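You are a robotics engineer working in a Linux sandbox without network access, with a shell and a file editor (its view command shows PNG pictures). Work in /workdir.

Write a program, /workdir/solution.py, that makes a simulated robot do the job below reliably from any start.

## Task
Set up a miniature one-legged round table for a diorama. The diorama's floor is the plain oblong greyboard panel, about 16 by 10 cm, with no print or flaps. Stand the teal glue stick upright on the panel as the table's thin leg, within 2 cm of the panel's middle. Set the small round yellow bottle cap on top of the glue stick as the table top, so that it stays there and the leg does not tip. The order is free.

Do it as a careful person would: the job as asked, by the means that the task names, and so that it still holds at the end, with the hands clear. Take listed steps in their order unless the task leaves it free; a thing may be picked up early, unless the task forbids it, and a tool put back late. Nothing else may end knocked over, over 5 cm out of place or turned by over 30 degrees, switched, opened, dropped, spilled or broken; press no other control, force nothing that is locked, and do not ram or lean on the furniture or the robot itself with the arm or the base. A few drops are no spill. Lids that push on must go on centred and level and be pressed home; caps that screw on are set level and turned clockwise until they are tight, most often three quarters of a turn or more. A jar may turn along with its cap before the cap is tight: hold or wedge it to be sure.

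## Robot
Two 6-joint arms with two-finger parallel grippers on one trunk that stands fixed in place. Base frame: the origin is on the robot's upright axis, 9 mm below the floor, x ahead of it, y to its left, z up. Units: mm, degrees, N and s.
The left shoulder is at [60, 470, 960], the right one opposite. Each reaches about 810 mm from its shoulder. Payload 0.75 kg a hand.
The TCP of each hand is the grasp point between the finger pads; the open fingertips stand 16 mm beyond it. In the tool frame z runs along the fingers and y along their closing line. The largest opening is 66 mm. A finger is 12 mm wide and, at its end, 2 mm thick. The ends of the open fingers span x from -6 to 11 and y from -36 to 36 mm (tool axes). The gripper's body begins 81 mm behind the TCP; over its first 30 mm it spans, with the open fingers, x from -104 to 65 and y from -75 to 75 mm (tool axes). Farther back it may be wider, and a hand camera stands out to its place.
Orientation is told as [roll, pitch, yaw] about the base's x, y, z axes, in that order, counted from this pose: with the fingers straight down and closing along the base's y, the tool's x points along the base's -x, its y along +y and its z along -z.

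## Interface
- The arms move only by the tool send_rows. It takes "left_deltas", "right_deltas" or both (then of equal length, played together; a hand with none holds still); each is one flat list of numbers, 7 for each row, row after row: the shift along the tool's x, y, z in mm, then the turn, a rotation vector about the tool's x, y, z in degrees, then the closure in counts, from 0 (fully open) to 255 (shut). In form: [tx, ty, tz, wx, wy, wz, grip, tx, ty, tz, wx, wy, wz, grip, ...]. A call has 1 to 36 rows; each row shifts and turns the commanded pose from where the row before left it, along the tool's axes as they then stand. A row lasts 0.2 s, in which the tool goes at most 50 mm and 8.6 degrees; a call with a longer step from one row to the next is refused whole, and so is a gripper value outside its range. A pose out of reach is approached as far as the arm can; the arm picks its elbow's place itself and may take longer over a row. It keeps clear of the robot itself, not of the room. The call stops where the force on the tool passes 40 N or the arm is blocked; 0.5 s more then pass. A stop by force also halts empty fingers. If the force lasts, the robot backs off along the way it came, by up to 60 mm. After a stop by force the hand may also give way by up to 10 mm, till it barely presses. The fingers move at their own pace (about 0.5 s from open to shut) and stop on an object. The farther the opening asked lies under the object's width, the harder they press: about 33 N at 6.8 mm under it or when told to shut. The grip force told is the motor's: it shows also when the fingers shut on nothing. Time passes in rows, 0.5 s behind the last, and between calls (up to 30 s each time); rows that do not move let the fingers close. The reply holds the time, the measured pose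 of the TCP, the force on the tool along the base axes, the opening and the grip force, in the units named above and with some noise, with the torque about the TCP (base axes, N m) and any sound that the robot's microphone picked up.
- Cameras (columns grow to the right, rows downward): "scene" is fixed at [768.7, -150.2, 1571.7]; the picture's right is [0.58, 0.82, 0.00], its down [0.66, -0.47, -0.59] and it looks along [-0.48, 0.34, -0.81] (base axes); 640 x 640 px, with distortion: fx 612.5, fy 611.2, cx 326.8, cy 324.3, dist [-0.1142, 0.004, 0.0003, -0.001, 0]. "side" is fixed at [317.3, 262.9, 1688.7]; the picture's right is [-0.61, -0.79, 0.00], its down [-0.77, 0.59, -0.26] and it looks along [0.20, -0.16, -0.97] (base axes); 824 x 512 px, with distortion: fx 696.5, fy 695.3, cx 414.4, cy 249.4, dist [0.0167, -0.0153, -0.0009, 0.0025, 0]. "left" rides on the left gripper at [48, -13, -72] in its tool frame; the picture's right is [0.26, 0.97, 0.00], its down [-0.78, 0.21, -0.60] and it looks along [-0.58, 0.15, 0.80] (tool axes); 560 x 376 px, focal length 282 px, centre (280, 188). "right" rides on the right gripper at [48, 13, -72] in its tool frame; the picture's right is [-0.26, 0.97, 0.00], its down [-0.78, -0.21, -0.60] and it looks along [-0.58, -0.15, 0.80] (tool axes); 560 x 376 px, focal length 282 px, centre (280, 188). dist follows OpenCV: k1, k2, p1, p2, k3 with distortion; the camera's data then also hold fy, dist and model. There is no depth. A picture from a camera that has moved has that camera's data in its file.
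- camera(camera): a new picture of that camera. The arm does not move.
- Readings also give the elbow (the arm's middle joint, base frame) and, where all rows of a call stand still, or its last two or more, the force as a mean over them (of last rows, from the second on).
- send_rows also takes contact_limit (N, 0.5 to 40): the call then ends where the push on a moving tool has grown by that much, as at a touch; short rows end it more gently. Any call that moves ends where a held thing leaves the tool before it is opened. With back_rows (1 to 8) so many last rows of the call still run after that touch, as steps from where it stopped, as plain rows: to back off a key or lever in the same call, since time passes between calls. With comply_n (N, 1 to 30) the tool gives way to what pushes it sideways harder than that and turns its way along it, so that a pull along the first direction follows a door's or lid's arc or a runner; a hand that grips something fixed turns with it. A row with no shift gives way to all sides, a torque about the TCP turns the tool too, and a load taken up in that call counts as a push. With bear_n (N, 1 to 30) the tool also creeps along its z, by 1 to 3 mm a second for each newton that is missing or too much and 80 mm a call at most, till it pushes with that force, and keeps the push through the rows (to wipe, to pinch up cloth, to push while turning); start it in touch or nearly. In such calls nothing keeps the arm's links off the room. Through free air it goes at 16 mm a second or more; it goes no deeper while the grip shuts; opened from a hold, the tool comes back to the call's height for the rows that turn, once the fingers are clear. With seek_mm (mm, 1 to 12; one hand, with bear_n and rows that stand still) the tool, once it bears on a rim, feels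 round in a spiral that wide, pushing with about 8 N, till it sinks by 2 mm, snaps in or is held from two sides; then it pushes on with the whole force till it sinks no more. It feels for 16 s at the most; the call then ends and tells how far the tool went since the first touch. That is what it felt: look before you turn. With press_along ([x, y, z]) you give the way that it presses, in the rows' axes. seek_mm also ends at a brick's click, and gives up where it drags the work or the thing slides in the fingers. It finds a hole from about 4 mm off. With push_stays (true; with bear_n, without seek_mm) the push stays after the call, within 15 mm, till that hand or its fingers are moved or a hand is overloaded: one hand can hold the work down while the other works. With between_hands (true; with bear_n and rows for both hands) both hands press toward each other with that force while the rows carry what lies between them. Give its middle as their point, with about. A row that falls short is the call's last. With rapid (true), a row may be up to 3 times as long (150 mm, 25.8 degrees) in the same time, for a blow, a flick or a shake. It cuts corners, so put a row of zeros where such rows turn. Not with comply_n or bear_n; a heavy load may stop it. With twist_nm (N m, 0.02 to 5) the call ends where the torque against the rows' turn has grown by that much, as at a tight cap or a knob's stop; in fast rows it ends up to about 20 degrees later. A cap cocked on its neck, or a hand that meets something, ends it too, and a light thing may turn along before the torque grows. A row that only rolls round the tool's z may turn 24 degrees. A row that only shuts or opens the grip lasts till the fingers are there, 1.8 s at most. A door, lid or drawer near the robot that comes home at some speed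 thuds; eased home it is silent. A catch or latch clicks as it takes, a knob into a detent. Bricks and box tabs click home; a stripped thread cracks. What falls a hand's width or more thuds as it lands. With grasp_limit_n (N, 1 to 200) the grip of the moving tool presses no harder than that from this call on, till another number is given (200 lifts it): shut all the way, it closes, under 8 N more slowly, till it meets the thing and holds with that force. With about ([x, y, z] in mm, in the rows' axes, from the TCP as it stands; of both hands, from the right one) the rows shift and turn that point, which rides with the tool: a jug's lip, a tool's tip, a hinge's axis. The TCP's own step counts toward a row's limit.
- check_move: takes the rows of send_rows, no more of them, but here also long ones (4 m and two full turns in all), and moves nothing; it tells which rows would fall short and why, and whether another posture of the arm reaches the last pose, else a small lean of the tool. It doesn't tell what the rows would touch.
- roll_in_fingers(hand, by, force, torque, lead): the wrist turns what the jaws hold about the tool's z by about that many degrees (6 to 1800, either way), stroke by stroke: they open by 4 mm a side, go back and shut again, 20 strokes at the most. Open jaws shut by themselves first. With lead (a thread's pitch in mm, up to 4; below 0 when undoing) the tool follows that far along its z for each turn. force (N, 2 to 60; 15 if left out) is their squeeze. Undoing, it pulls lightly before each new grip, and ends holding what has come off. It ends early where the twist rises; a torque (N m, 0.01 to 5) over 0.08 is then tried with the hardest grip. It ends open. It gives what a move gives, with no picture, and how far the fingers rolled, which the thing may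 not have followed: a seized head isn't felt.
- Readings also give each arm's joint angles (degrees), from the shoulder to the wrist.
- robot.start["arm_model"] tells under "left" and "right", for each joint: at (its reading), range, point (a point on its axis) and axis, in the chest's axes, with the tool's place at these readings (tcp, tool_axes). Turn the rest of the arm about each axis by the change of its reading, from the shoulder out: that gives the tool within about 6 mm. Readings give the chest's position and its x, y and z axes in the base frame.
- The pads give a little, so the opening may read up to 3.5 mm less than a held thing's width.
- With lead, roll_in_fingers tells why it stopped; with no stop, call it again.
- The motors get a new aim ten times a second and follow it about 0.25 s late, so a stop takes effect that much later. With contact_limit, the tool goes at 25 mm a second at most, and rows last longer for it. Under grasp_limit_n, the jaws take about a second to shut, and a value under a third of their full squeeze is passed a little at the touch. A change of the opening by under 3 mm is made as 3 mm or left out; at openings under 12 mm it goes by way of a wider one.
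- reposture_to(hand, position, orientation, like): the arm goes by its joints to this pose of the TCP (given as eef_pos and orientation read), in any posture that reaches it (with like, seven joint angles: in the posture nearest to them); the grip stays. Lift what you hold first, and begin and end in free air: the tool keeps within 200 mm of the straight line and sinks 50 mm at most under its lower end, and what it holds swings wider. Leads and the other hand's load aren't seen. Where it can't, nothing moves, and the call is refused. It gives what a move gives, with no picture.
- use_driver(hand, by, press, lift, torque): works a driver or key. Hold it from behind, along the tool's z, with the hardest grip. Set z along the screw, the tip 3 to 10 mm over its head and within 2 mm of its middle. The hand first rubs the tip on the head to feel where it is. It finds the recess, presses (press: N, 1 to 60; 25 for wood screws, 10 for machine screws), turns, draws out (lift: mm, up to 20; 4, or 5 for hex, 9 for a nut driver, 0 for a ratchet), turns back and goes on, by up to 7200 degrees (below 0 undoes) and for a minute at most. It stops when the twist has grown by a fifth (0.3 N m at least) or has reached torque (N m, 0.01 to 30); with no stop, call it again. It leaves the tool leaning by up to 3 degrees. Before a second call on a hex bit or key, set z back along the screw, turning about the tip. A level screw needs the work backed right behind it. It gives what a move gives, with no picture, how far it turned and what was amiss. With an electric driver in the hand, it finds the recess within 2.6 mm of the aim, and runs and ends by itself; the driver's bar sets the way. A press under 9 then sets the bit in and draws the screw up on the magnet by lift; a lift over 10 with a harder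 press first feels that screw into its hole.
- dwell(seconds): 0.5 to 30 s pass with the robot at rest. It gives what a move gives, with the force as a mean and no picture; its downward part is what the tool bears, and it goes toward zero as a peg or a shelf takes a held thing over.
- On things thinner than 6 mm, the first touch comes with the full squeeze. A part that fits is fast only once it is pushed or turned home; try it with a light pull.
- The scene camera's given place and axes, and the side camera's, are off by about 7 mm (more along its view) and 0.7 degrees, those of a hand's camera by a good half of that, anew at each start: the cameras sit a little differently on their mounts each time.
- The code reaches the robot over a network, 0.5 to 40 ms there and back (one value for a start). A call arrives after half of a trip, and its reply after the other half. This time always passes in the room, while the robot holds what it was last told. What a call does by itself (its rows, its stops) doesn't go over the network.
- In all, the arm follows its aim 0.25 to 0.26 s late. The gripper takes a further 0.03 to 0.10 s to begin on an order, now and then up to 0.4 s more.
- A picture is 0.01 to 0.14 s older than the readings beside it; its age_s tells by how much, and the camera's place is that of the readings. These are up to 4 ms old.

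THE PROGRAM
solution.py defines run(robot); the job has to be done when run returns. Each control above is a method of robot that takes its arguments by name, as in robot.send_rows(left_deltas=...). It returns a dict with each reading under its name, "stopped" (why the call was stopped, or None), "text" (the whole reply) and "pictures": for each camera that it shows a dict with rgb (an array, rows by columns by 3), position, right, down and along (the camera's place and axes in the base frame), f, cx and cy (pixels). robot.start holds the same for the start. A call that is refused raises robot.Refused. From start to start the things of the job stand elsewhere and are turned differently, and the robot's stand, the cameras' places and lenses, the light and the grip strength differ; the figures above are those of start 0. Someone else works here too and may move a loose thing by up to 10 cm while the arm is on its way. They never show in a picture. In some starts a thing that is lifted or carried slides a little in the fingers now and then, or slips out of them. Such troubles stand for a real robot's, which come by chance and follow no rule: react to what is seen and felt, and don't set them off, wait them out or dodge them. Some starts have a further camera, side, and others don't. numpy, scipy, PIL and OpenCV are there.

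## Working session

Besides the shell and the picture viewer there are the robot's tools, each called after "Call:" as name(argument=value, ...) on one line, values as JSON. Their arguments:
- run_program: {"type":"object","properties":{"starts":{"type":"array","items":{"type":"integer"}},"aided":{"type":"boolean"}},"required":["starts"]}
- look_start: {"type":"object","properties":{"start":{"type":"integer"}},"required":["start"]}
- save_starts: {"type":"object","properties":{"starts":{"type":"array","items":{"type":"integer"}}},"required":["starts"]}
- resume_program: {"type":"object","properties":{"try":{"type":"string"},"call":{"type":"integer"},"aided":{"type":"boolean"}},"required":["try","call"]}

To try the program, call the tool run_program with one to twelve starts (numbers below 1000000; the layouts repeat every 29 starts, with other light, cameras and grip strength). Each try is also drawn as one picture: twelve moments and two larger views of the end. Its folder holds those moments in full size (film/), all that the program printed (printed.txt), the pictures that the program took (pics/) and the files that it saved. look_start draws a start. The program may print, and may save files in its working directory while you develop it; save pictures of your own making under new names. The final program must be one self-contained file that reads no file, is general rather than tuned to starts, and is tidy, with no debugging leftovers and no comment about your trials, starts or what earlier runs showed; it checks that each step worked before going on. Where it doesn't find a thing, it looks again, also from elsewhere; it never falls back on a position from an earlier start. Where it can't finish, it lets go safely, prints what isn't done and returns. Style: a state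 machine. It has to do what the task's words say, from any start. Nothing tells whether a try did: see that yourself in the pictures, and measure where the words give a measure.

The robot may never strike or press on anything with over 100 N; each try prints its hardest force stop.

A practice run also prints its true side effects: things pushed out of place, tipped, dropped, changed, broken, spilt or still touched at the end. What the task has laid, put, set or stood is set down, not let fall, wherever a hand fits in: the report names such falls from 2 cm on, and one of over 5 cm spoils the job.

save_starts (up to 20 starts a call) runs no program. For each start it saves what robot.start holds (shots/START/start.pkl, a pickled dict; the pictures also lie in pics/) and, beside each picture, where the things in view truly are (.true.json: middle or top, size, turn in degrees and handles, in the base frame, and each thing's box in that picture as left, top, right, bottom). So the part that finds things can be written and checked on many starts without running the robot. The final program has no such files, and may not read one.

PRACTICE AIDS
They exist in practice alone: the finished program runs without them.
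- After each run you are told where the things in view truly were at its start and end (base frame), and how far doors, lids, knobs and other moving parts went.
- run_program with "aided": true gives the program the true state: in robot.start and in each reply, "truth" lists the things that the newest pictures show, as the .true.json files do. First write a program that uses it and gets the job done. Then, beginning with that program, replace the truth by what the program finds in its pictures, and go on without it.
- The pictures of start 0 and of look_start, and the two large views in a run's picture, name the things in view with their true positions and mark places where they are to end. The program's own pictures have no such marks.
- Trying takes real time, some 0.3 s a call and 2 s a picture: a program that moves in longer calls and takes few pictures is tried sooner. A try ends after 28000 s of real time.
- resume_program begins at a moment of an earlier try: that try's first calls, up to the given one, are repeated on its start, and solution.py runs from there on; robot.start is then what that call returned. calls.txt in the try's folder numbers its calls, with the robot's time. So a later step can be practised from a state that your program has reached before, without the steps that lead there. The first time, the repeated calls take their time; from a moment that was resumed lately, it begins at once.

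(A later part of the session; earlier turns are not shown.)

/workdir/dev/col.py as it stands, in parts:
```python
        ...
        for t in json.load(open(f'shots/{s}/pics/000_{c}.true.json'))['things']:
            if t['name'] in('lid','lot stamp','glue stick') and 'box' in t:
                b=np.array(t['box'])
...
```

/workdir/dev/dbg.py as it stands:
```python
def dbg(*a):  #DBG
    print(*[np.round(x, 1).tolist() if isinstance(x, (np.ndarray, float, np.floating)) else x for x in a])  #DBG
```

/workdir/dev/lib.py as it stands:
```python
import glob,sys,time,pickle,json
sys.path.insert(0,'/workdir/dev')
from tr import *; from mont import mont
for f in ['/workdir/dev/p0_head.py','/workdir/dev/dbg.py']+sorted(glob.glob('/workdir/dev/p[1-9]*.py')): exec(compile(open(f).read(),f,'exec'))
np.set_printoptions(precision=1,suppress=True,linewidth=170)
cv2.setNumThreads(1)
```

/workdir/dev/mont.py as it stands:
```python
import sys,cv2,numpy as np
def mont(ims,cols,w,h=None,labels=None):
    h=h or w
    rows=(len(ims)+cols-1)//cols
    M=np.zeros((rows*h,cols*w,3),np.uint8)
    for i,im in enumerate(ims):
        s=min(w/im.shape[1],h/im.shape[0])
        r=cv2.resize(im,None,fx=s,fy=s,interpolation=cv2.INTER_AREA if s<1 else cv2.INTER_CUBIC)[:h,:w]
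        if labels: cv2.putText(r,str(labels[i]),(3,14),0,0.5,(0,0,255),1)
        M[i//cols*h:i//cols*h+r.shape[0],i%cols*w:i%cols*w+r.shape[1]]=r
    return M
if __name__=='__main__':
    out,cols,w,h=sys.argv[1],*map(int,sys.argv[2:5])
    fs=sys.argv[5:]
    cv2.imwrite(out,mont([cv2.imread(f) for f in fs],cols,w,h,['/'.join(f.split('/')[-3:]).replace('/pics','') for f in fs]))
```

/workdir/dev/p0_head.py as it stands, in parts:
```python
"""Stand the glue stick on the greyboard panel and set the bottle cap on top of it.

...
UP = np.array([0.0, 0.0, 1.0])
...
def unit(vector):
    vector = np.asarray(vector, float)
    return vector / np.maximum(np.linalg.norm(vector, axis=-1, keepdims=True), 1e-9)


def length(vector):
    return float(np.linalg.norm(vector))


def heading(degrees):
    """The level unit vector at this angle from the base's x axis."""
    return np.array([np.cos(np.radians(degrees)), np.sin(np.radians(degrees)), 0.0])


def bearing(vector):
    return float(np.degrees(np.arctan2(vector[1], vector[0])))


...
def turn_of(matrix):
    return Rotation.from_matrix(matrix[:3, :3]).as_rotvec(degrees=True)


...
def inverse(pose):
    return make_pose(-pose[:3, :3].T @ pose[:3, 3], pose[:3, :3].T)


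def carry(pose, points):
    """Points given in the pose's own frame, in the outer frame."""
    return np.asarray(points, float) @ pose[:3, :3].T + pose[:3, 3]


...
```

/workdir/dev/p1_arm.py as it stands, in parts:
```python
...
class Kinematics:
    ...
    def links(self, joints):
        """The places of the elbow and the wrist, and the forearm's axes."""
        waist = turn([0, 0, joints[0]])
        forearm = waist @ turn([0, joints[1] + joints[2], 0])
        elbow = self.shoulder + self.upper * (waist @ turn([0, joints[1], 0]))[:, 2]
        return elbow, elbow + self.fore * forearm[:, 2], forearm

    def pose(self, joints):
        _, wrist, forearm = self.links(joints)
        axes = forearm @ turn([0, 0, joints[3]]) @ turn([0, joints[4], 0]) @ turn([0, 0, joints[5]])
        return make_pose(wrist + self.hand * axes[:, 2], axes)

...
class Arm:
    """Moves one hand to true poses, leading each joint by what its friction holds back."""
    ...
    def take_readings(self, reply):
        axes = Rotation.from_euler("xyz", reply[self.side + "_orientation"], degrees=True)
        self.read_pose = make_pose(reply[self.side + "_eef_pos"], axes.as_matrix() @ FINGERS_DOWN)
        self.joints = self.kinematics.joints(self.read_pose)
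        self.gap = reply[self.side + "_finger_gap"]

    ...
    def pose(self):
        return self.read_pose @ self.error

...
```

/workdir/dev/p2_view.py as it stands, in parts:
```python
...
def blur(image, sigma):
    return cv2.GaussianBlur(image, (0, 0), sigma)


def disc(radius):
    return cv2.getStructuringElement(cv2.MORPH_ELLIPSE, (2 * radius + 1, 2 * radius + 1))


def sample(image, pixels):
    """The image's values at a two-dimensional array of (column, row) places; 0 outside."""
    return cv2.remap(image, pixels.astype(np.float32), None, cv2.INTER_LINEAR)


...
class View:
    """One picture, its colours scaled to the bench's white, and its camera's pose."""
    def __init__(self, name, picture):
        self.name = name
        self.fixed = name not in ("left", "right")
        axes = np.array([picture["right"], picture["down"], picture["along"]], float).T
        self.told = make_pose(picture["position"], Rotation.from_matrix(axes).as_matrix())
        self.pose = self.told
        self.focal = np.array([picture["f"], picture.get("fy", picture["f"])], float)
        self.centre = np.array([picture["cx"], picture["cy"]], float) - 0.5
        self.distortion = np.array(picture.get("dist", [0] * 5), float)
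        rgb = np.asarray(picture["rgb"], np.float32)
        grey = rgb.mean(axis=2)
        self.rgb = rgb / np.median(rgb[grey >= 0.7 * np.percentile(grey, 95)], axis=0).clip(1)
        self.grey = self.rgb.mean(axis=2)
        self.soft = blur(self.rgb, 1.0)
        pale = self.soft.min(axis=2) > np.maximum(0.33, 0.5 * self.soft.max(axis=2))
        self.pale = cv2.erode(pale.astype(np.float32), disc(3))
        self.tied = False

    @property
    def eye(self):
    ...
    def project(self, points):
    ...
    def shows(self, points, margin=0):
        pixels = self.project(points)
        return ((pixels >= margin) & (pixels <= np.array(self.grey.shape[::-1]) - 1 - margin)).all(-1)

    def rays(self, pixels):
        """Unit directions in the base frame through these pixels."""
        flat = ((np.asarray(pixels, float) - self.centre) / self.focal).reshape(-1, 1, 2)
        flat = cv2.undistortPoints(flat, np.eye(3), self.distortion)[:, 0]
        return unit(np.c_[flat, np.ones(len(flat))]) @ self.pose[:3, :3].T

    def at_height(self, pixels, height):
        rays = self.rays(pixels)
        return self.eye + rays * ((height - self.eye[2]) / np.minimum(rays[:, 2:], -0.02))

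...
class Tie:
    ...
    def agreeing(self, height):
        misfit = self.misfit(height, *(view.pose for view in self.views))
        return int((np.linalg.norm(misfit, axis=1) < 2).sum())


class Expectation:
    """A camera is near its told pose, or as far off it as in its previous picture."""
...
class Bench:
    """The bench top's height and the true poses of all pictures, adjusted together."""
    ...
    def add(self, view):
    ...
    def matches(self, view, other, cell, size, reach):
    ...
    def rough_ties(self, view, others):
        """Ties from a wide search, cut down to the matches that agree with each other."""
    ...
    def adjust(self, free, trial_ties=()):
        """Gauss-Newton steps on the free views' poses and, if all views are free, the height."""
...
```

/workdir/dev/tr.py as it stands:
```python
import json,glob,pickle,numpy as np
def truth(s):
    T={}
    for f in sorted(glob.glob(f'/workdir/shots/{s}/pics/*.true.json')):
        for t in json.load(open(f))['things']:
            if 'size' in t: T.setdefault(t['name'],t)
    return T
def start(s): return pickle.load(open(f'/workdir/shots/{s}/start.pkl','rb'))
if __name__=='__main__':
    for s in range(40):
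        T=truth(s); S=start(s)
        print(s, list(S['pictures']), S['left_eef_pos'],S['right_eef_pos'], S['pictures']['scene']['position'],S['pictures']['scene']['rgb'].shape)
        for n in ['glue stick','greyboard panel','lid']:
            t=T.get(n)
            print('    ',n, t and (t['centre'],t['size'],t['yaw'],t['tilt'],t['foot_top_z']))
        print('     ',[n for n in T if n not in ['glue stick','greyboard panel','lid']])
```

View /workdir/v/a.png

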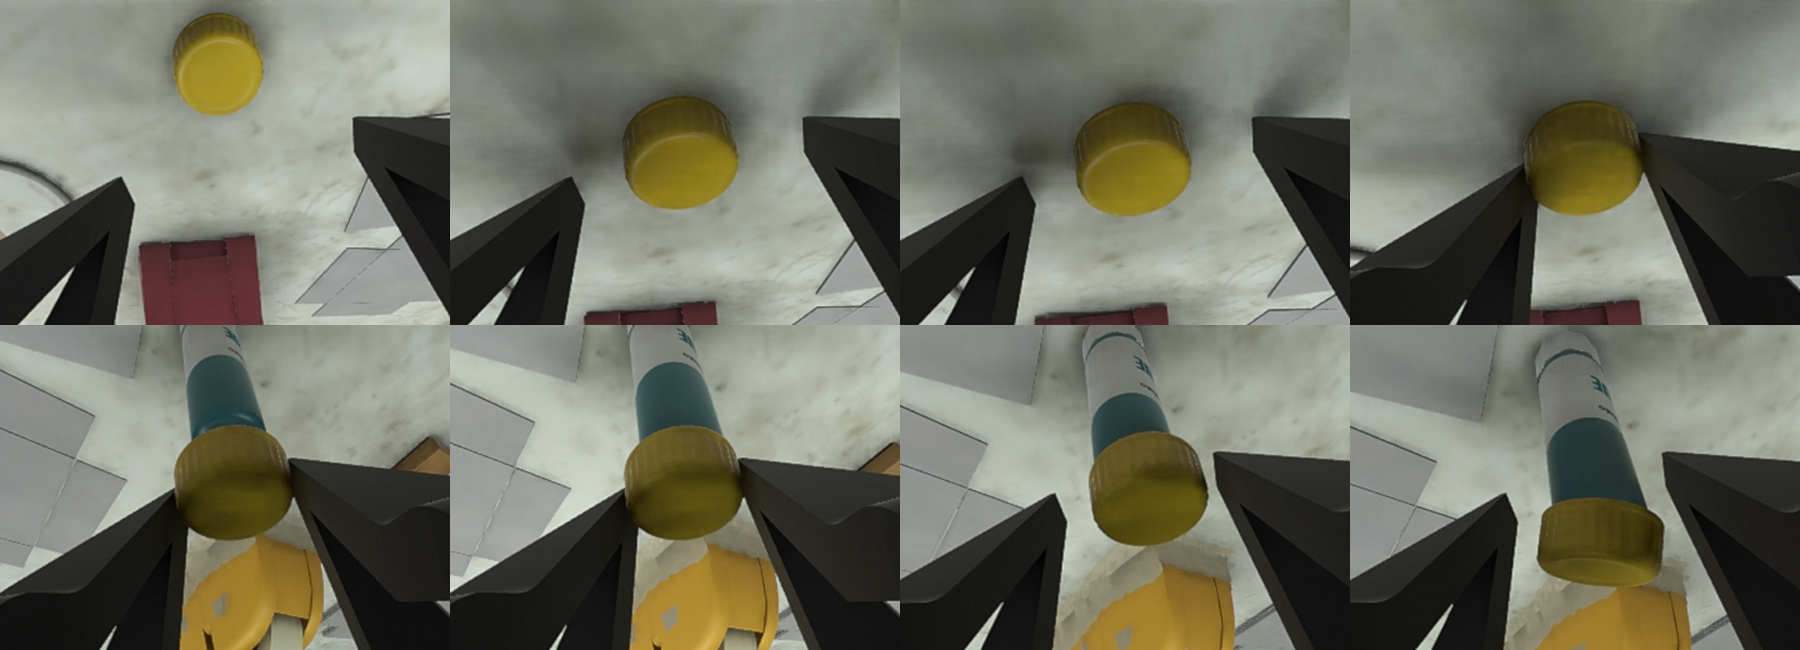

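```bash
cd /workdir; python3 - <<'E'
s=open('dev/p2_view.py').read()
s=s.replace('''        self.tied = False

''','''        red, green, blue = np.moveaxis(self.soft, 2, 0)
        teal = (np.minimum(green, blue) > 1.3 * red + 0.03) & (blue < 1.45 * green)
        yellow = (blue < 0.7 * green - 0.025) & (green > 0.74 * red) & (green < 1.1 * red)
        dark = (self.soft.max(axis=2) < 0.3) & ~teal & ~yellow
        self.masks = {"teal": np.uint8(teal), "yellow": np.uint8(yellow), "dark": np.uint8(dark)}
        self.outlines = {"teal": self.outline("teal", 0), "yellow": self.outline("yellow", 2)}
        self.tied = False

    def outline(self, colour, lacking):
        """Exact edge points of one colour's patches, left out where something may hide them."""
        mask = cv2.morphologyEx(self.masks[colour], cv2.MORPH_CLOSE, disc(1))
        contours = cv2.findContours(mask, cv2.RETR_EXTERNAL, cv2.CHAIN_APPROX_NONE)[0]
        points = np.concatenate([[[0, 0]]] + [c[:, 0] for c in contours if len(c) > 12])
        slope_down, slope_right = np.gradient(blur(np.float32(mask), 1.5))
        outward = -unit(np.dstack([slope_right, slope_down])[points[:, 1], points[:, 0]])
        offsets = np.arange(-4, 5.1, 0.5)
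        across = points[:, None] + offsets[:, None] * outward[:, None]
        profile = sample(self.soft[..., lacking].copy(), across)
        rise = np.maximum(profile[:, 2:] - profile[:, :-2], 0)
        peak = np.maximum(rise - 0.6 * rise.max(axis=1, keepdims=True), 1e-9)
        points = points + outward * (peak @ offsets[1:-1] / peak.sum(axis=1))[:, None]
        clear = sample(1 - (self.masks["dark"] | self.masks["yellow"]), across[:, -3:]).all(axis=1)
        return points[clear & (rise.max(axis=1) > 0.02)]

    def patches(self, colour):
        """The middle and the area of each patch of one colour."""
        _, _, stats, middles = cv2.connectedComponentsWithStats(self.masks[colour])
        return [(m, area) for m, area in zip(middles[1:], stats[1:, cv2.CC_STAT_AREA]) if area >= 30]

    def marked(self, colour, points):
        return sample(self.masks[colour], self.project(np.reshape(points, (1, -1, 3))))[0] > 0

''')
open('dev/p2_view.py','w').write(s)
E
cat > dev/p3_things.py <<'E'
# ------------------------------------------------------------------ the stick and the cap

ROUND = np.array([heading(angle)[:2] for angle in range(0, 360, 8)]) * 1.0016


def across(axis):
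    """Two unit vectors at right angles to the axis; the first is level if the axis is."""
    first = unit(np.cross(UP if abs(axis[2]) < 0.7 else [0, 1, 0], axis))
    return np.array([first, np.cross(axis, first)])


def hull_distance(corners, pixels):
    """How far pixels lie outside the convex hull of the corners (below 0: inside)."""
    hull = corners[cv2.convexHull(np.float32(corners), returnPoints=False)[:, 0]]
    outward = unit(np.roll(hull, -1, axis=0) - hull) @ [[0, -1], [1, 0]]
    return (pixels @ outward.T - (hull * outward).sum(axis=1)).max(axis=1)


@dataclass(frozen=True)
class Kind:
    name: str
    colour: str
    bands: tuple        # the coloured stretches, as parts of the height; the widest first
    rounding: float     # of the top edge
    radius: float       # usual size, the first guess for the measured one
    height: float


STICK = Kind("glue stick", "teal", ((0.615, 1.0), (0.155, 0.195)), 3.0, 12.3, 96.0)
CAP = Kind("bottle cap", "yellow", ((0.0, 1.0),), 1.5, 16.0, 13.0)


@dataclass(frozen=True)
class Cylinder:
    kind: Kind
    middle: np.ndarray
    axis: np.ndarray    # from the foot to the top
    radius: float
    height: float

    def at(self, part):
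        return self.middle + np.multiply.outer((np.asarray(part) - 0.5) * self.height, self.axis)

    @property
    def foot(self):
        return self.at(0.0)

    @property
    def top(self):
        return self.at(1.0)

    @property
    def tilt(self):
        return float(np.degrees(np.arccos(np.clip(self.axis[2], -1, 1))))

    @property
    def lying(self):
        return self.tilt > 60

    @property
    def lowest(self):
        drop = abs(self.axis[2]) * self.height / 2 + length(self.axis[:2]) * self.radius
        return self.middle[2] - drop

    def moved(self, pose):
        return replace(self, middle=carry(pose, self.middle), axis=pose[:3, :3] @ self.axis)

    def outline_distance(self, view, pixels):
        """How far pixels lie outside the coloured parts as this view would show them."""
        ring, edge = ROUND @ across(self.axis), self.kind.rounding
        eye_part = (view.eye - self.foot) @ self.axis / self.height
        distances = []
        for low, high in self.kind.bands:
            circles = [(low, 0), (high, 0)] if high < 1 else [(low, 0)] + [
                (1 - edge * (1 - np.sin(a)) / self.height, edge * (1 - np.cos(a)))
                for a in np.radians([0, 30, 60, 90])]
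            circles = [view.project(self.at(part) + ring * (self.radius - less)) for part, less in circles]
            distance = hull_distance(np.concatenate(circles), pixels)
            if eye_part < low and low > 0:
                distance = np.maximum(distance, -hull_distance(circles[0], pixels))
            if eye_part > high and high < 1:
                distance = np.maximum(distance, -hull_distance(circles[-1], pixels))
            distances.append(distance)
        return np.min(distances, axis=0)

    def pixels_per_mm(self, view):
        return view.focal[0] / max((self.middle - view.eye) @ view.pose[:3, 2], 40.0)

    def support(self, view):
        """From -1 (the view shows that it is not there) to 1 (its whole outline is there)."""
        low, high = self.kind.bands[0]
        core = self.at(np.linspace(low, high, 5)[1:-1])
        sideways = unit(np.cross(self.axis, self.middle - view.eye)) * self.radius * 0.6
        core = np.concatenate([core, core + sideways, core - sideways])
        hidden = ~view.shows(core, 2) | view.marked("dark", core) | view.marked("yellow", core)
        wrong = ~hidden & ~view.marked(self.kind.colour, core)
        scale = self.pixels_per_mm(view)
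        distance = self.outline_distance(view, view.outlines[self.kind.colour])
        around = (5.6 * self.radius + (high - low) * self.height) * scale
        return min((np.abs(distance) < 1 + 0.7 * scale).sum() / around, 1.0) - wrong.mean()

    def fit(self, views, shift=20.0, rise=0.01, swing=(0.01, 0.01), size=1e-4, reach=10.0):
        """Fit to the outlines within reach mm.  The other figures tell how far it may be off:
        sideways and in height (mm), in its axis (degrees, see across) and in its size (parts).
        """
        spread = np.array([shift, shift, rise, *swing, size, size])
        sides = across(self.axis)

        def changed(amounts):
            change = amounts * spread
            grown = replace(self, radius=self.radius * np.exp(change[5]),
                            height=self.height * np.exp(change[6]))
            return replace(grown, middle=self.middle + change[:3] + UP * (self.lowest - grown.lowest),
                           axis=unit(self.axis + np.radians(change[3:5]) @ sides))

        def misfit(amounts, chosen):
            body, parts = changed(amounts), [amounts]
            for view, pixels, soft in chosen:
                distance = body.outline_distance(view, pixels)
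                eased = np.sign(distance) * soft * np.sqrt(np.log1p((distance / soft) ** 2))
                parts.append(eased * min(1.5, 12 / np.sqrt(len(pixels))))
            return np.concatenate(parts)

        amounts = np.zeros(7)
        for near in (reach, reach / 2, 1.0):
            body, chosen = changed(amounts), []
            for view in views:
                pixels, limit = view.outlines[self.kind.colour], 2 + near * body.pixels_per_mm(view)
                pixels = pixels[np.abs(body.outline_distance(view, pixels)) < limit]
                if len(pixels) >= 8:
                    chosen.append((view, pixels, limit / 5))
            amounts = least_squares(misfit, amounts, args=(chosen,), max_nfev=20, ftol=1e-4).x
        return changed(amounts)

    def fit_resting(self, views, size=0.06, reach=10.0):
        """Fit a thing that stands or lies on a level top."""
        return self.fit(views, swing=(20.0 if self.lying else 0.01, 0.01), size=size, reach=reach)


def guesses(like, view, level):
    """Ways in which a thing like this one could rest on the bench to give the view's patches."""
    low, high = like.kind.bands[0]
    for pixel, area in view.patches(like.kind.colour):
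        spot = view.at_height([pixel], level + like.height * (low + high) / 2)[0]
        standing = replace(like, middle=np.r_[spot[:2], level + like.height / 2], axis=UP)
        if not 0.3 < area / (np.pi * (like.radius * standing.pixels_per_mm(view)) ** 2) < 5:
            continue
        yield [standing]
        if like.kind is STICK:
            spot = view.at_height([pixel], level + like.radius)[0]
            yield [replace(like, middle=spot - axis * like.height * (low + high - 1) / 2, axis=axis)
                   for axis in map(heading, range(0, 360, 10))]


def ring_shows(stick, views):
    """How much more teal the stick's thin ring looks than the white on both sides of it."""
    total = 0.0
    for view in views:
        points = stick.at(np.linspace(-0.1, 0.45, 23))
        toward = view.eye - points
        points = points + unit(toward - np.outer(toward @ stick.axis, stick.axis)) * stick.radius
        red, green, blue = sample(view.soft, view.project(points[None]))[0].T
        teal = np.maximum(np.minimum(green, blue) - red, -0.02)
        total += max((teal[4:-4] - np.maximum(teal[:-8], teal[8:])).max(), 0)
    return total


def find_cylinder(like, views, level):
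    """The best supported resting place of the stick or the cap, or None."""
    def merit(body):
        ring = 5 * ring_shows(body, views) if body.kind is STICK else 0
        return sum(body.support(view) for view in views) + ring

    rough = [max(group, key=merit) for view in views for group in guesses(like, view, level)]
    rough = sorted((body for body in rough if 150 < body.middle[0] < 950), key=merit, reverse=True)
    found = [body.fit_resting(views) for body in rough[:5]]
    dbg('  cands', like.kind.name, [(b.middle.round().tolist(), b.lying, np.round([b.support(v) for v in views], 1).tolist(), round(float(merit(b)), 1)) for b in found[:0]]) if 0 else None  #DBG
    found = [body for body in found if abs(np.log(body.radius / like.kind.radius)) < 0.2
             and sum(body.support(view) for view in views) > 0.9]
    return max(found, key=merit, default=None)


E
cat > dev/mk.py <<'E'
from lib import *
import os
def bench(s,names=('scene','side','left','right')):
    S=start(s); B=Bench(800.)
    f=f'/tmp/b_{s}_{len(names)}.pkl'
    if os.path.exists(f):
        B.height,P=pickle.load(open(f,'rb'))
        for n,p in zip(names,P):
            v=View(n,S['pictures'][n]); v.pose=p; v.tied=True; B.views.append(v)
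        return B
    for n in names: B.add(View(n,S['pictures'][n]))
    pickle.dump((B.height,[v.pose for v in B.views]),open(f,'wb'))
    return B
E
cat > dev/det.py <<'E'
from mk import *
for s in map(int,sys.argv[1:]):
    B=bench(s); T=truth(s); t=time.time(); o=''
    for K,n in ((CAP,'lid'),(STICK,'glue stick')):
        b=find_cylinder(Cylinder(K,UP,UP,K.radius,K.height),B.views,B.height)
        if b is None: o+=' | NONE'; continue
        o+=f" | {b.middle-T[n]['centre']} d{2*b.radius-T[n]['size'][1]:.1f} h{b.height-T[n]['size'][2]:.1f} {np.array([b.support(v) for v in B.views])}"
        if b.lying!=(T[n]['tilt']>45): o+=' WRONG'
        elif b.lying: o+=' yaw %.0f'%((bearing(b.axis)-T[n]['yaw'])%360)
    print(s,o,'%.1fs'%(time.time()-t))
E
export OMP_NUM_THREADS=1; python3 dev/det.py $(seq 0 14) > /tmp/a & python3 dev/det.py $(seq 15 28) >/tmp/b; wait; cat /tmp/a /tmp/b
```

```text
0  | [-2.6 -1.4 -1.2] d-0.7 h-0.8 [0.9 0.8 0.  0.8] | [-2.2 -1.6 -0.5] d-0.5 h0.7 [0.9 0.6 1.  0. ] 1.8s
1  | [-1.7  1.7  1.5] d-1.1 h-1.0 [0.9 0.7 0.  0.9] | [-2.3 -0.6  1.2] d0.4 h-0.6 [1.  0.7 0.4 0. ] 1.9s
2  | [-0.2 -2.6 -1.6] d-0.9 h-0.5 [0.9 0.8 0.  0.9] | [-0.4 -2.6 -1.2] d-0.3 h0.2 [0.8 0.5 1.  0. ] 1.5s
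3  | [-0.9  0.9  1. ] d-1.2 h-0.9 [0.8 0.8 0.  0.8] | [0.7 0.4 1. ] d-1.1 h0.1 [0.9 0.7 0.  0. ] 1.0s
4  | [-2.2  4.9  6.8] d-1.2 h-0.8 [0.9 0.8 0.2 0.8] | [-2.   2.3  7.6] d-0.2 h-1.8 [0.7 0.8 0.7 0.1] yaw 270 2.3s
5  | [ 0.9  2.3 -0.5] d-1.1 h-1.1 [0.9 0.9 0.  0.9] | [-0.7  0.9  0. ] d-0.1 h-0.6 [0.6 1.  0.8 0. ] yaw 270 1.9s
6  | [-1.9  1.4  5.6] d-1.1 h-0.9 [0.9 0.9 0.  0.8] | [-1.2 -1.7  6.5] d-0.1 h-0.1 [0.6 0.8 0.6 0. ] 1.9s
7  | [3.6 0.5 3. ] d-0.7 h-1.5 [0.8 0.8 0.  0.9] | [ 2.3 -0.7  3.5] d-0.5 h-2.2 [1. 1. 1. 0.] yaw 271 2.1s
8  | [-1.3  0.7 -0.4] d-0.7 h-1.9 [0.8 0.7 0.  0.8] | [0.5 2.8 0.3] d-0.6 h-1.5 [1.  1.  0.3 0. ] yaw 269 2.2s
9  | [ 2.4 -2.2 -5.9] d-0.6 h-1.4 [0.8 0.8 0.  0.8] | [ 3.4 -0.5 -5.4] d-0.3 h0.5 [0.8 1.  0.  0. ] yaw 270 1.2s
10  | [-3.2  0.1  6.9] d-1.1 h-0.8 [0.8 0.9 0.5 0.1] | [-4.6 -2.2  7.5] d-0.5 h-3.2 [0.6 1.  1.  0. ] yaw 270 2.2s
11  | [ 5.3 -0.9 -5.2] d-1.2 h-1.0 [0.9 0.9 0.  0.9] | NONE 1.4s
12  | [3.9 0.3 5.9] d-1.1 h-1.2 [0.8 0.7 0.  0.8] | [ 1.8 -1.9  6. ] d-0.5 h-1.1 [0.9 0.6 1.  0. ] 1.8s
13  | [-0.6 -1.5 -8.6] d-0.6 h-0.9 [0.9 0.8 0.  0.8] | [-0.3  2.1 -7.2] d-0.0 h0.8 [0.8 0.6 1.  0. ] 1.2s
14  | [-6.   3.8  7.5] d-1.0 h-1.1 [0.9 0.9 0.  0.8] | [-5.9 -0.8  7. ] d-0.7 h-1.1 [1.  0.8 0.9 0. ] 1.9s
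15  | [-2.9  3.   2.7] d-1.0 h-1.4 [0.8 0.8 0.  0.8] | [-0.9 -0.3  3.1] d-0.7 h-0.6 [0.8 0.7 0.4 0. ] 1.7s
16  | [ 0.8 -3.6  5.8] d-1.0 h-0.9 [0.9 0.8 0.  0.8] | [ 2.5 -5.3  6.1] d-0.7 h-0.2 [0.9 0.6 0.9 0. ] 1.7s
17  | [0.5 0.7 4. ] d-0.2 h-1.1 [0.9 0.8 0.  0.8] | [ 0.5 -0.7  4.8] d-0.3 h0.5 [0.5 0.7 0.  0. ] 1.4s
18  | [ 0.1  1.1 -1. ] d0.0 h-0.8 [0.8 0.8 0.  0.8] | [-0.3  1.9  0.2] d-0.3 h1.6 [0.9 0.7 0.  0. ] 1.3s
19  | [-0.6  3.1  0.2] d-1.0 h-0.9 [0.8 0.8 0.  0.9] | [-1.8  2.6  0.7] d-1.1 h0.1 [1.  0.7 0.8 0. ] 1.8s
20  | [-1.9  2.6  0.4] d-0.5 h-0.8 [0.9 0.9 0.  0.9] | [-1.9  4.7  0.8] d0.2 h-0.8 [0.9 1.  0.8 0. ] yaw 270 2.1s
21  | [ 0.7  1.7 -3.6] d-0.8 h-0.9 [0.9 0.9 0.  0.8] | [ 1.3  3.4 -2.7] d-0.3 h-0.1 [1.  0.7 0.5 0. ] 1.9s
22  | [-0.  -1.4  1.7] d-1.0 h-0.8 [0.9 0.8 0.  0.9] | [ 1.3 -3.   2. ] d-0.3 h-0.2 [1.  0.7 0.7 0. ] 1.8s
23  | [-1.2  0.8  1.5] d-1.0 h-0.7 [0.9 0.7 0.  0.9] | [-0.8 -2.3  2.4] d0.2 h-3.3 [1. 1. 1. 0.] yaw 270 1.8s
24  | NONE | NONE 2.1s
25  | [-2.2 -2.6 -1.3] d-1.2 h-1.1 [0.8 0.9 0.  0.9] | [-2.6 -1.8 -1.6] d0.3 h-1.2 [0.9 0.9 0.  0. ] yaw 270 1.2s
26  | [-3.3  3.4  5.3] d-0.9 h-1.0 [0.9 0.8 0.  0.9] | [-4.1  2.4  4.9] d0.2 h-9.4 [0.9 0.8 1.  0. ] yaw 270 2.4s
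27  | [ 1.8 -1.8  0.2] d0.2 h-0.3 [0.7 0.8 0.  0.8] | [1.2 0.1 0.4] d-0.6 h1.0 [0.9 0.6 0.5 0. ] 1.8s
28  | [-2.8  1.6 -2.9] d-0.7 h-0.7 [0.9 0.9 0.  0.8] | [-2.4  4.2 -2.6] d-0.2 h0.2 [0.9 1.  0.6 0. ] yaw 269 1.8s
```

```bash
cd /workdir; cat > dev/cal.py <<'E'
from mk import *
for s in (11,24):
    S=start(s); B=Bench(800.)
    for n in ('scene','side','left','right'):
        v=B.add(View(n,S['pictures'][n])); print(s,n,v.info,round(B.height,1),[int(a) for m,a in v.patches('teal')][:9],[int(a) for m,a in v.patches('yellow')][:9])
ims=[]
for s in (4,5,7,8,10,20,23,26,28,33,34,36,38,39):
    B=bench(s); T=truth(s)['glue stick']
    b=find_cylinder(Cylinder(STICK,UP,UP,12.3,96),B.views,B.height)
    v=max(B.views,key=lambda v:b.pixels_per_mm(v)*(b.support(v)>.6))
    h=np.arange(-5,115,.25); P=b.top-h[:,None]*b.axis
    t=v.eye-P; P=P+unit(t-np.outer(t@b.axis,b.axis))*b.radius
    r=sample(v.rgb,v.project(P[None]))[0]; tl=blur(r[None,:,1]-r[None,:,0],2)[0]
    e=h[120+np.argmin(np.gradient(tl)[120:220])]; ring=h[290+np.argmax(tl[290:])]
    print(s,T['size'],'teal len',e,round(e/T['size'][2],3),'ring from top',ring,'from foot',T['size'][2]-ring,round(1-ring/T['size'][2],3),'width',(tl[290:]>tl[290:].max()/2).sum()/4)
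def tips(v):
    dark=v.soft.max(2)
    n,lab=cv2.connectedComponents(np.uint8(dark<.4))
    out=[]
    for x in (5,554):
        k=np.bincount(lab[200:,x],minlength=2)[1:].argmax()+1
        r,c=np.nonzero(lab==k); out.append(np.c_[c,r])
    return out
for h in ('left','right'):
    R=[]
    for s in range(40):
        S=start(s); v=View(h,S['pictures'][h]); rp=Arm(type('R',(),{'start':S}),h).read_pose
        v.pose=inverse(rp)@v.told; d=[]
        for px,sg in zip(tips(v),(-1,1)):
            ry=v.rays(px); el=np.arctan2(ry[:,0],ry[:,2])-sg*.5*ry[:,1]
            d.append(ry[np.argmax(el)])
        d=np.array(d); d/=np.linalg.norm(d[:,[0,2]],axis=1,keepdims=True)
        k=S[h+'_finger_gap']/(d[1,1]-d[0,1]); P=v.eye+d*k
        R.append([*P.mean(0),length((P[1]-P[0])[[0,2]]),*v.eye])
    R=np.array(R); ok=(R[:,3]<3)&(abs(R[:,2]-14)<15); print(h,ok.sum(),R[ok].mean(0),R[ok].std(0))
E
export OMP_NUM_THREADS=1; python3 dev/cal.py; python3 dev/mont.py v/a.png 4 400 330 shots/{11,24}/pics/000_{scene,side,left,right}.png
```

```text
11 scene [] 800.0 [772] [601, 286, 852]
11 side [(0, 196, 327)] 802.5 [159] [1388, 850, 2370, 194]
11 left [(1, 340, 390), (0, 168, 174)] 805.7 [35] [1987, 82]
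11 right [(0, 207, 222), (1, 252, 321)] 803.8 [] [405, 3463]
24 scene [] 800.0 [429] [338, 5856]
24 side [] 800.0 [306] [44, 303, 4492, 427]
24 left [(1, 312, 336)] 798.4 [554] [2686]
24 right [(1, 274, 319), (2, 120, 125)] 798.7 [] [411, 2234]
4 [25.0, 24.0, 96.0] teal len 35.0 0.365 ring from top 77.75 from foot 18.25 0.19 width 13.75
5 [24.0, 23.0, 98.0] teal len 37.25 0.38 ring from top 79.75 from foot 18.25 0.186 width 8.5
7 [26.0, 25.0, 101.0] teal len 38.25 0.379 ring from top 81.5 from foot 19.5 0.193 width 5.5
8 [23.0, 23.0, 92.0] teal len 34.5 0.375 ring from top 74.75 from foot 17.25 0.188 width 6.0
10 [24.0, 24.0, 104.0] teal len 38.0 0.365 ring from top 83.0 from foot 21.0 0.202 width 7.5
20 [24.0, 23.0, 102.0] teal len 39.25 0.385 ring from top 83.0 from foot 19.0 0.186 width 5.5
23 [25.0, 24.0, 100.0] teal len 37.25 0.372 ring from top 79.75 from foot 20.25 0.202 width 3.75
26 [24.0, 23.0, 105.0] teal len 37.75 0.36 ring from top 82.25 from foot 22.75 0.217 width 4.5
28 [23.0, 23.0, 95.0] teal len 36.5 0.384 ring from top 77.75 from foot 17.25 0.182 width 5.25
33 [25.0, 24.0, 96.0] teal len 35.75 0.372 ring from top 78.75 from foot 17.25 0.18 width 6.0
34 [24.0, 23.0, 98.0] teal len 37.0 0.378 ring from top 78.5 from foot 19.5 0.199 width 5.0
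36 [26.0, 25.0, 101.0] teal len 38.75 0.384 ring from top 81.5 from foot 19.5 0.193 width 6.25
38 [25.0, 25.0, 103.0] teal len 39.0 0.379 ring from top 84.25 from foot 18.75 0.182 width 6.0
39 [24.0, 24.0, 104.0] teal len 39.25 0.377 ring from top 83.75 from foot 20.25 0.195 width 4.5
left 30 [  8.   -0.3  14.1   0.4  48.8 -12.5 -73.6] [2.9 2.5 3.9 0.2 0.3 0.2 0.3]
right 34 [  8.9  -0.6  15.1   0.4  48.6  11.5 -71.6] [3.2 2.7 3.4 0.3 0.8 0.2 0.6]
```

View /workdir/v/a.png

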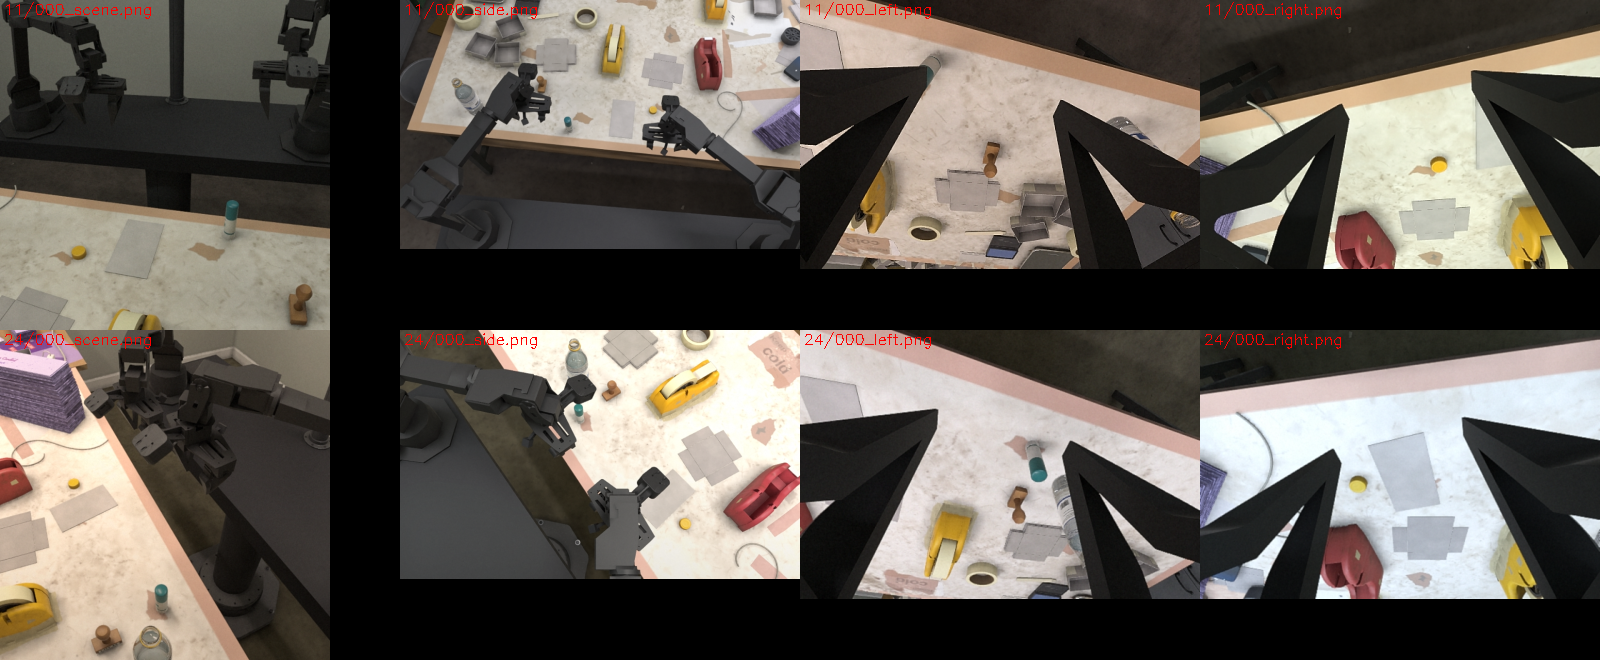

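```bash
cd /workdir
cat > /tmp/d.py <<'E'
import sys; sys.path.insert(0,'/workdir/dev')
from lib import *
S=start(24); B=Bench(800.)
a=B.add(View('scene',S['pictures']['scene'])); v=View('side',S['pictures']['side'])
h,t,w=B.matches(v,a,2.,28,40); d=t-h; m=np.median(d,0); print(len(h),m,(np.linalg.norm(d-m,axis=1)<8).sum())
T=B.rough_ties(v,[a]); print([len(x.rays) for x in T])
B.links.append(Expectation((v,),6,.5)); B.views.append(v); B.adjust([v],T); print((v.pose-v.told)[:3,3],turn_of(v.pose@inverse(v.told)),[x.agreeing(B.height) for x in T])
for r in (7,3):
    T=[B.tie(v,a,r)]; B.adjust([v],T); print(len(T[0].rays),T[0].agreeing(B.height),np.percentile(np.linalg.norm(T[0].misfit(B.height,v.pose,a.pose),axis=1),[25,50,75,90]),np.median(np.abs(T[0].weights[:,0,0]))/800)
B.adjust(B.views,T); print(T[0].agreeing(B.height),turn_of(a.pose@inverse(a.told)),turn_of(v.pose@inverse(v.told)))
E
export OMP_NUM_THREADS=1; python3 /tmp/d.py
```

```text
195 [  6.5 -21.9   0. ] 73
[160]
[ -4.4 -11.   47.4] [-0.7  0.3 -0.9] [136]
437 155 [1.5 2.5 3.8 5.4] 3.0636138224754847
423 169 [1.4 2.5 3.7 5.4] 3.049576076167275
363 [ 1.  -0.5  0.2] [-0.  -0.3 -0.4]
```

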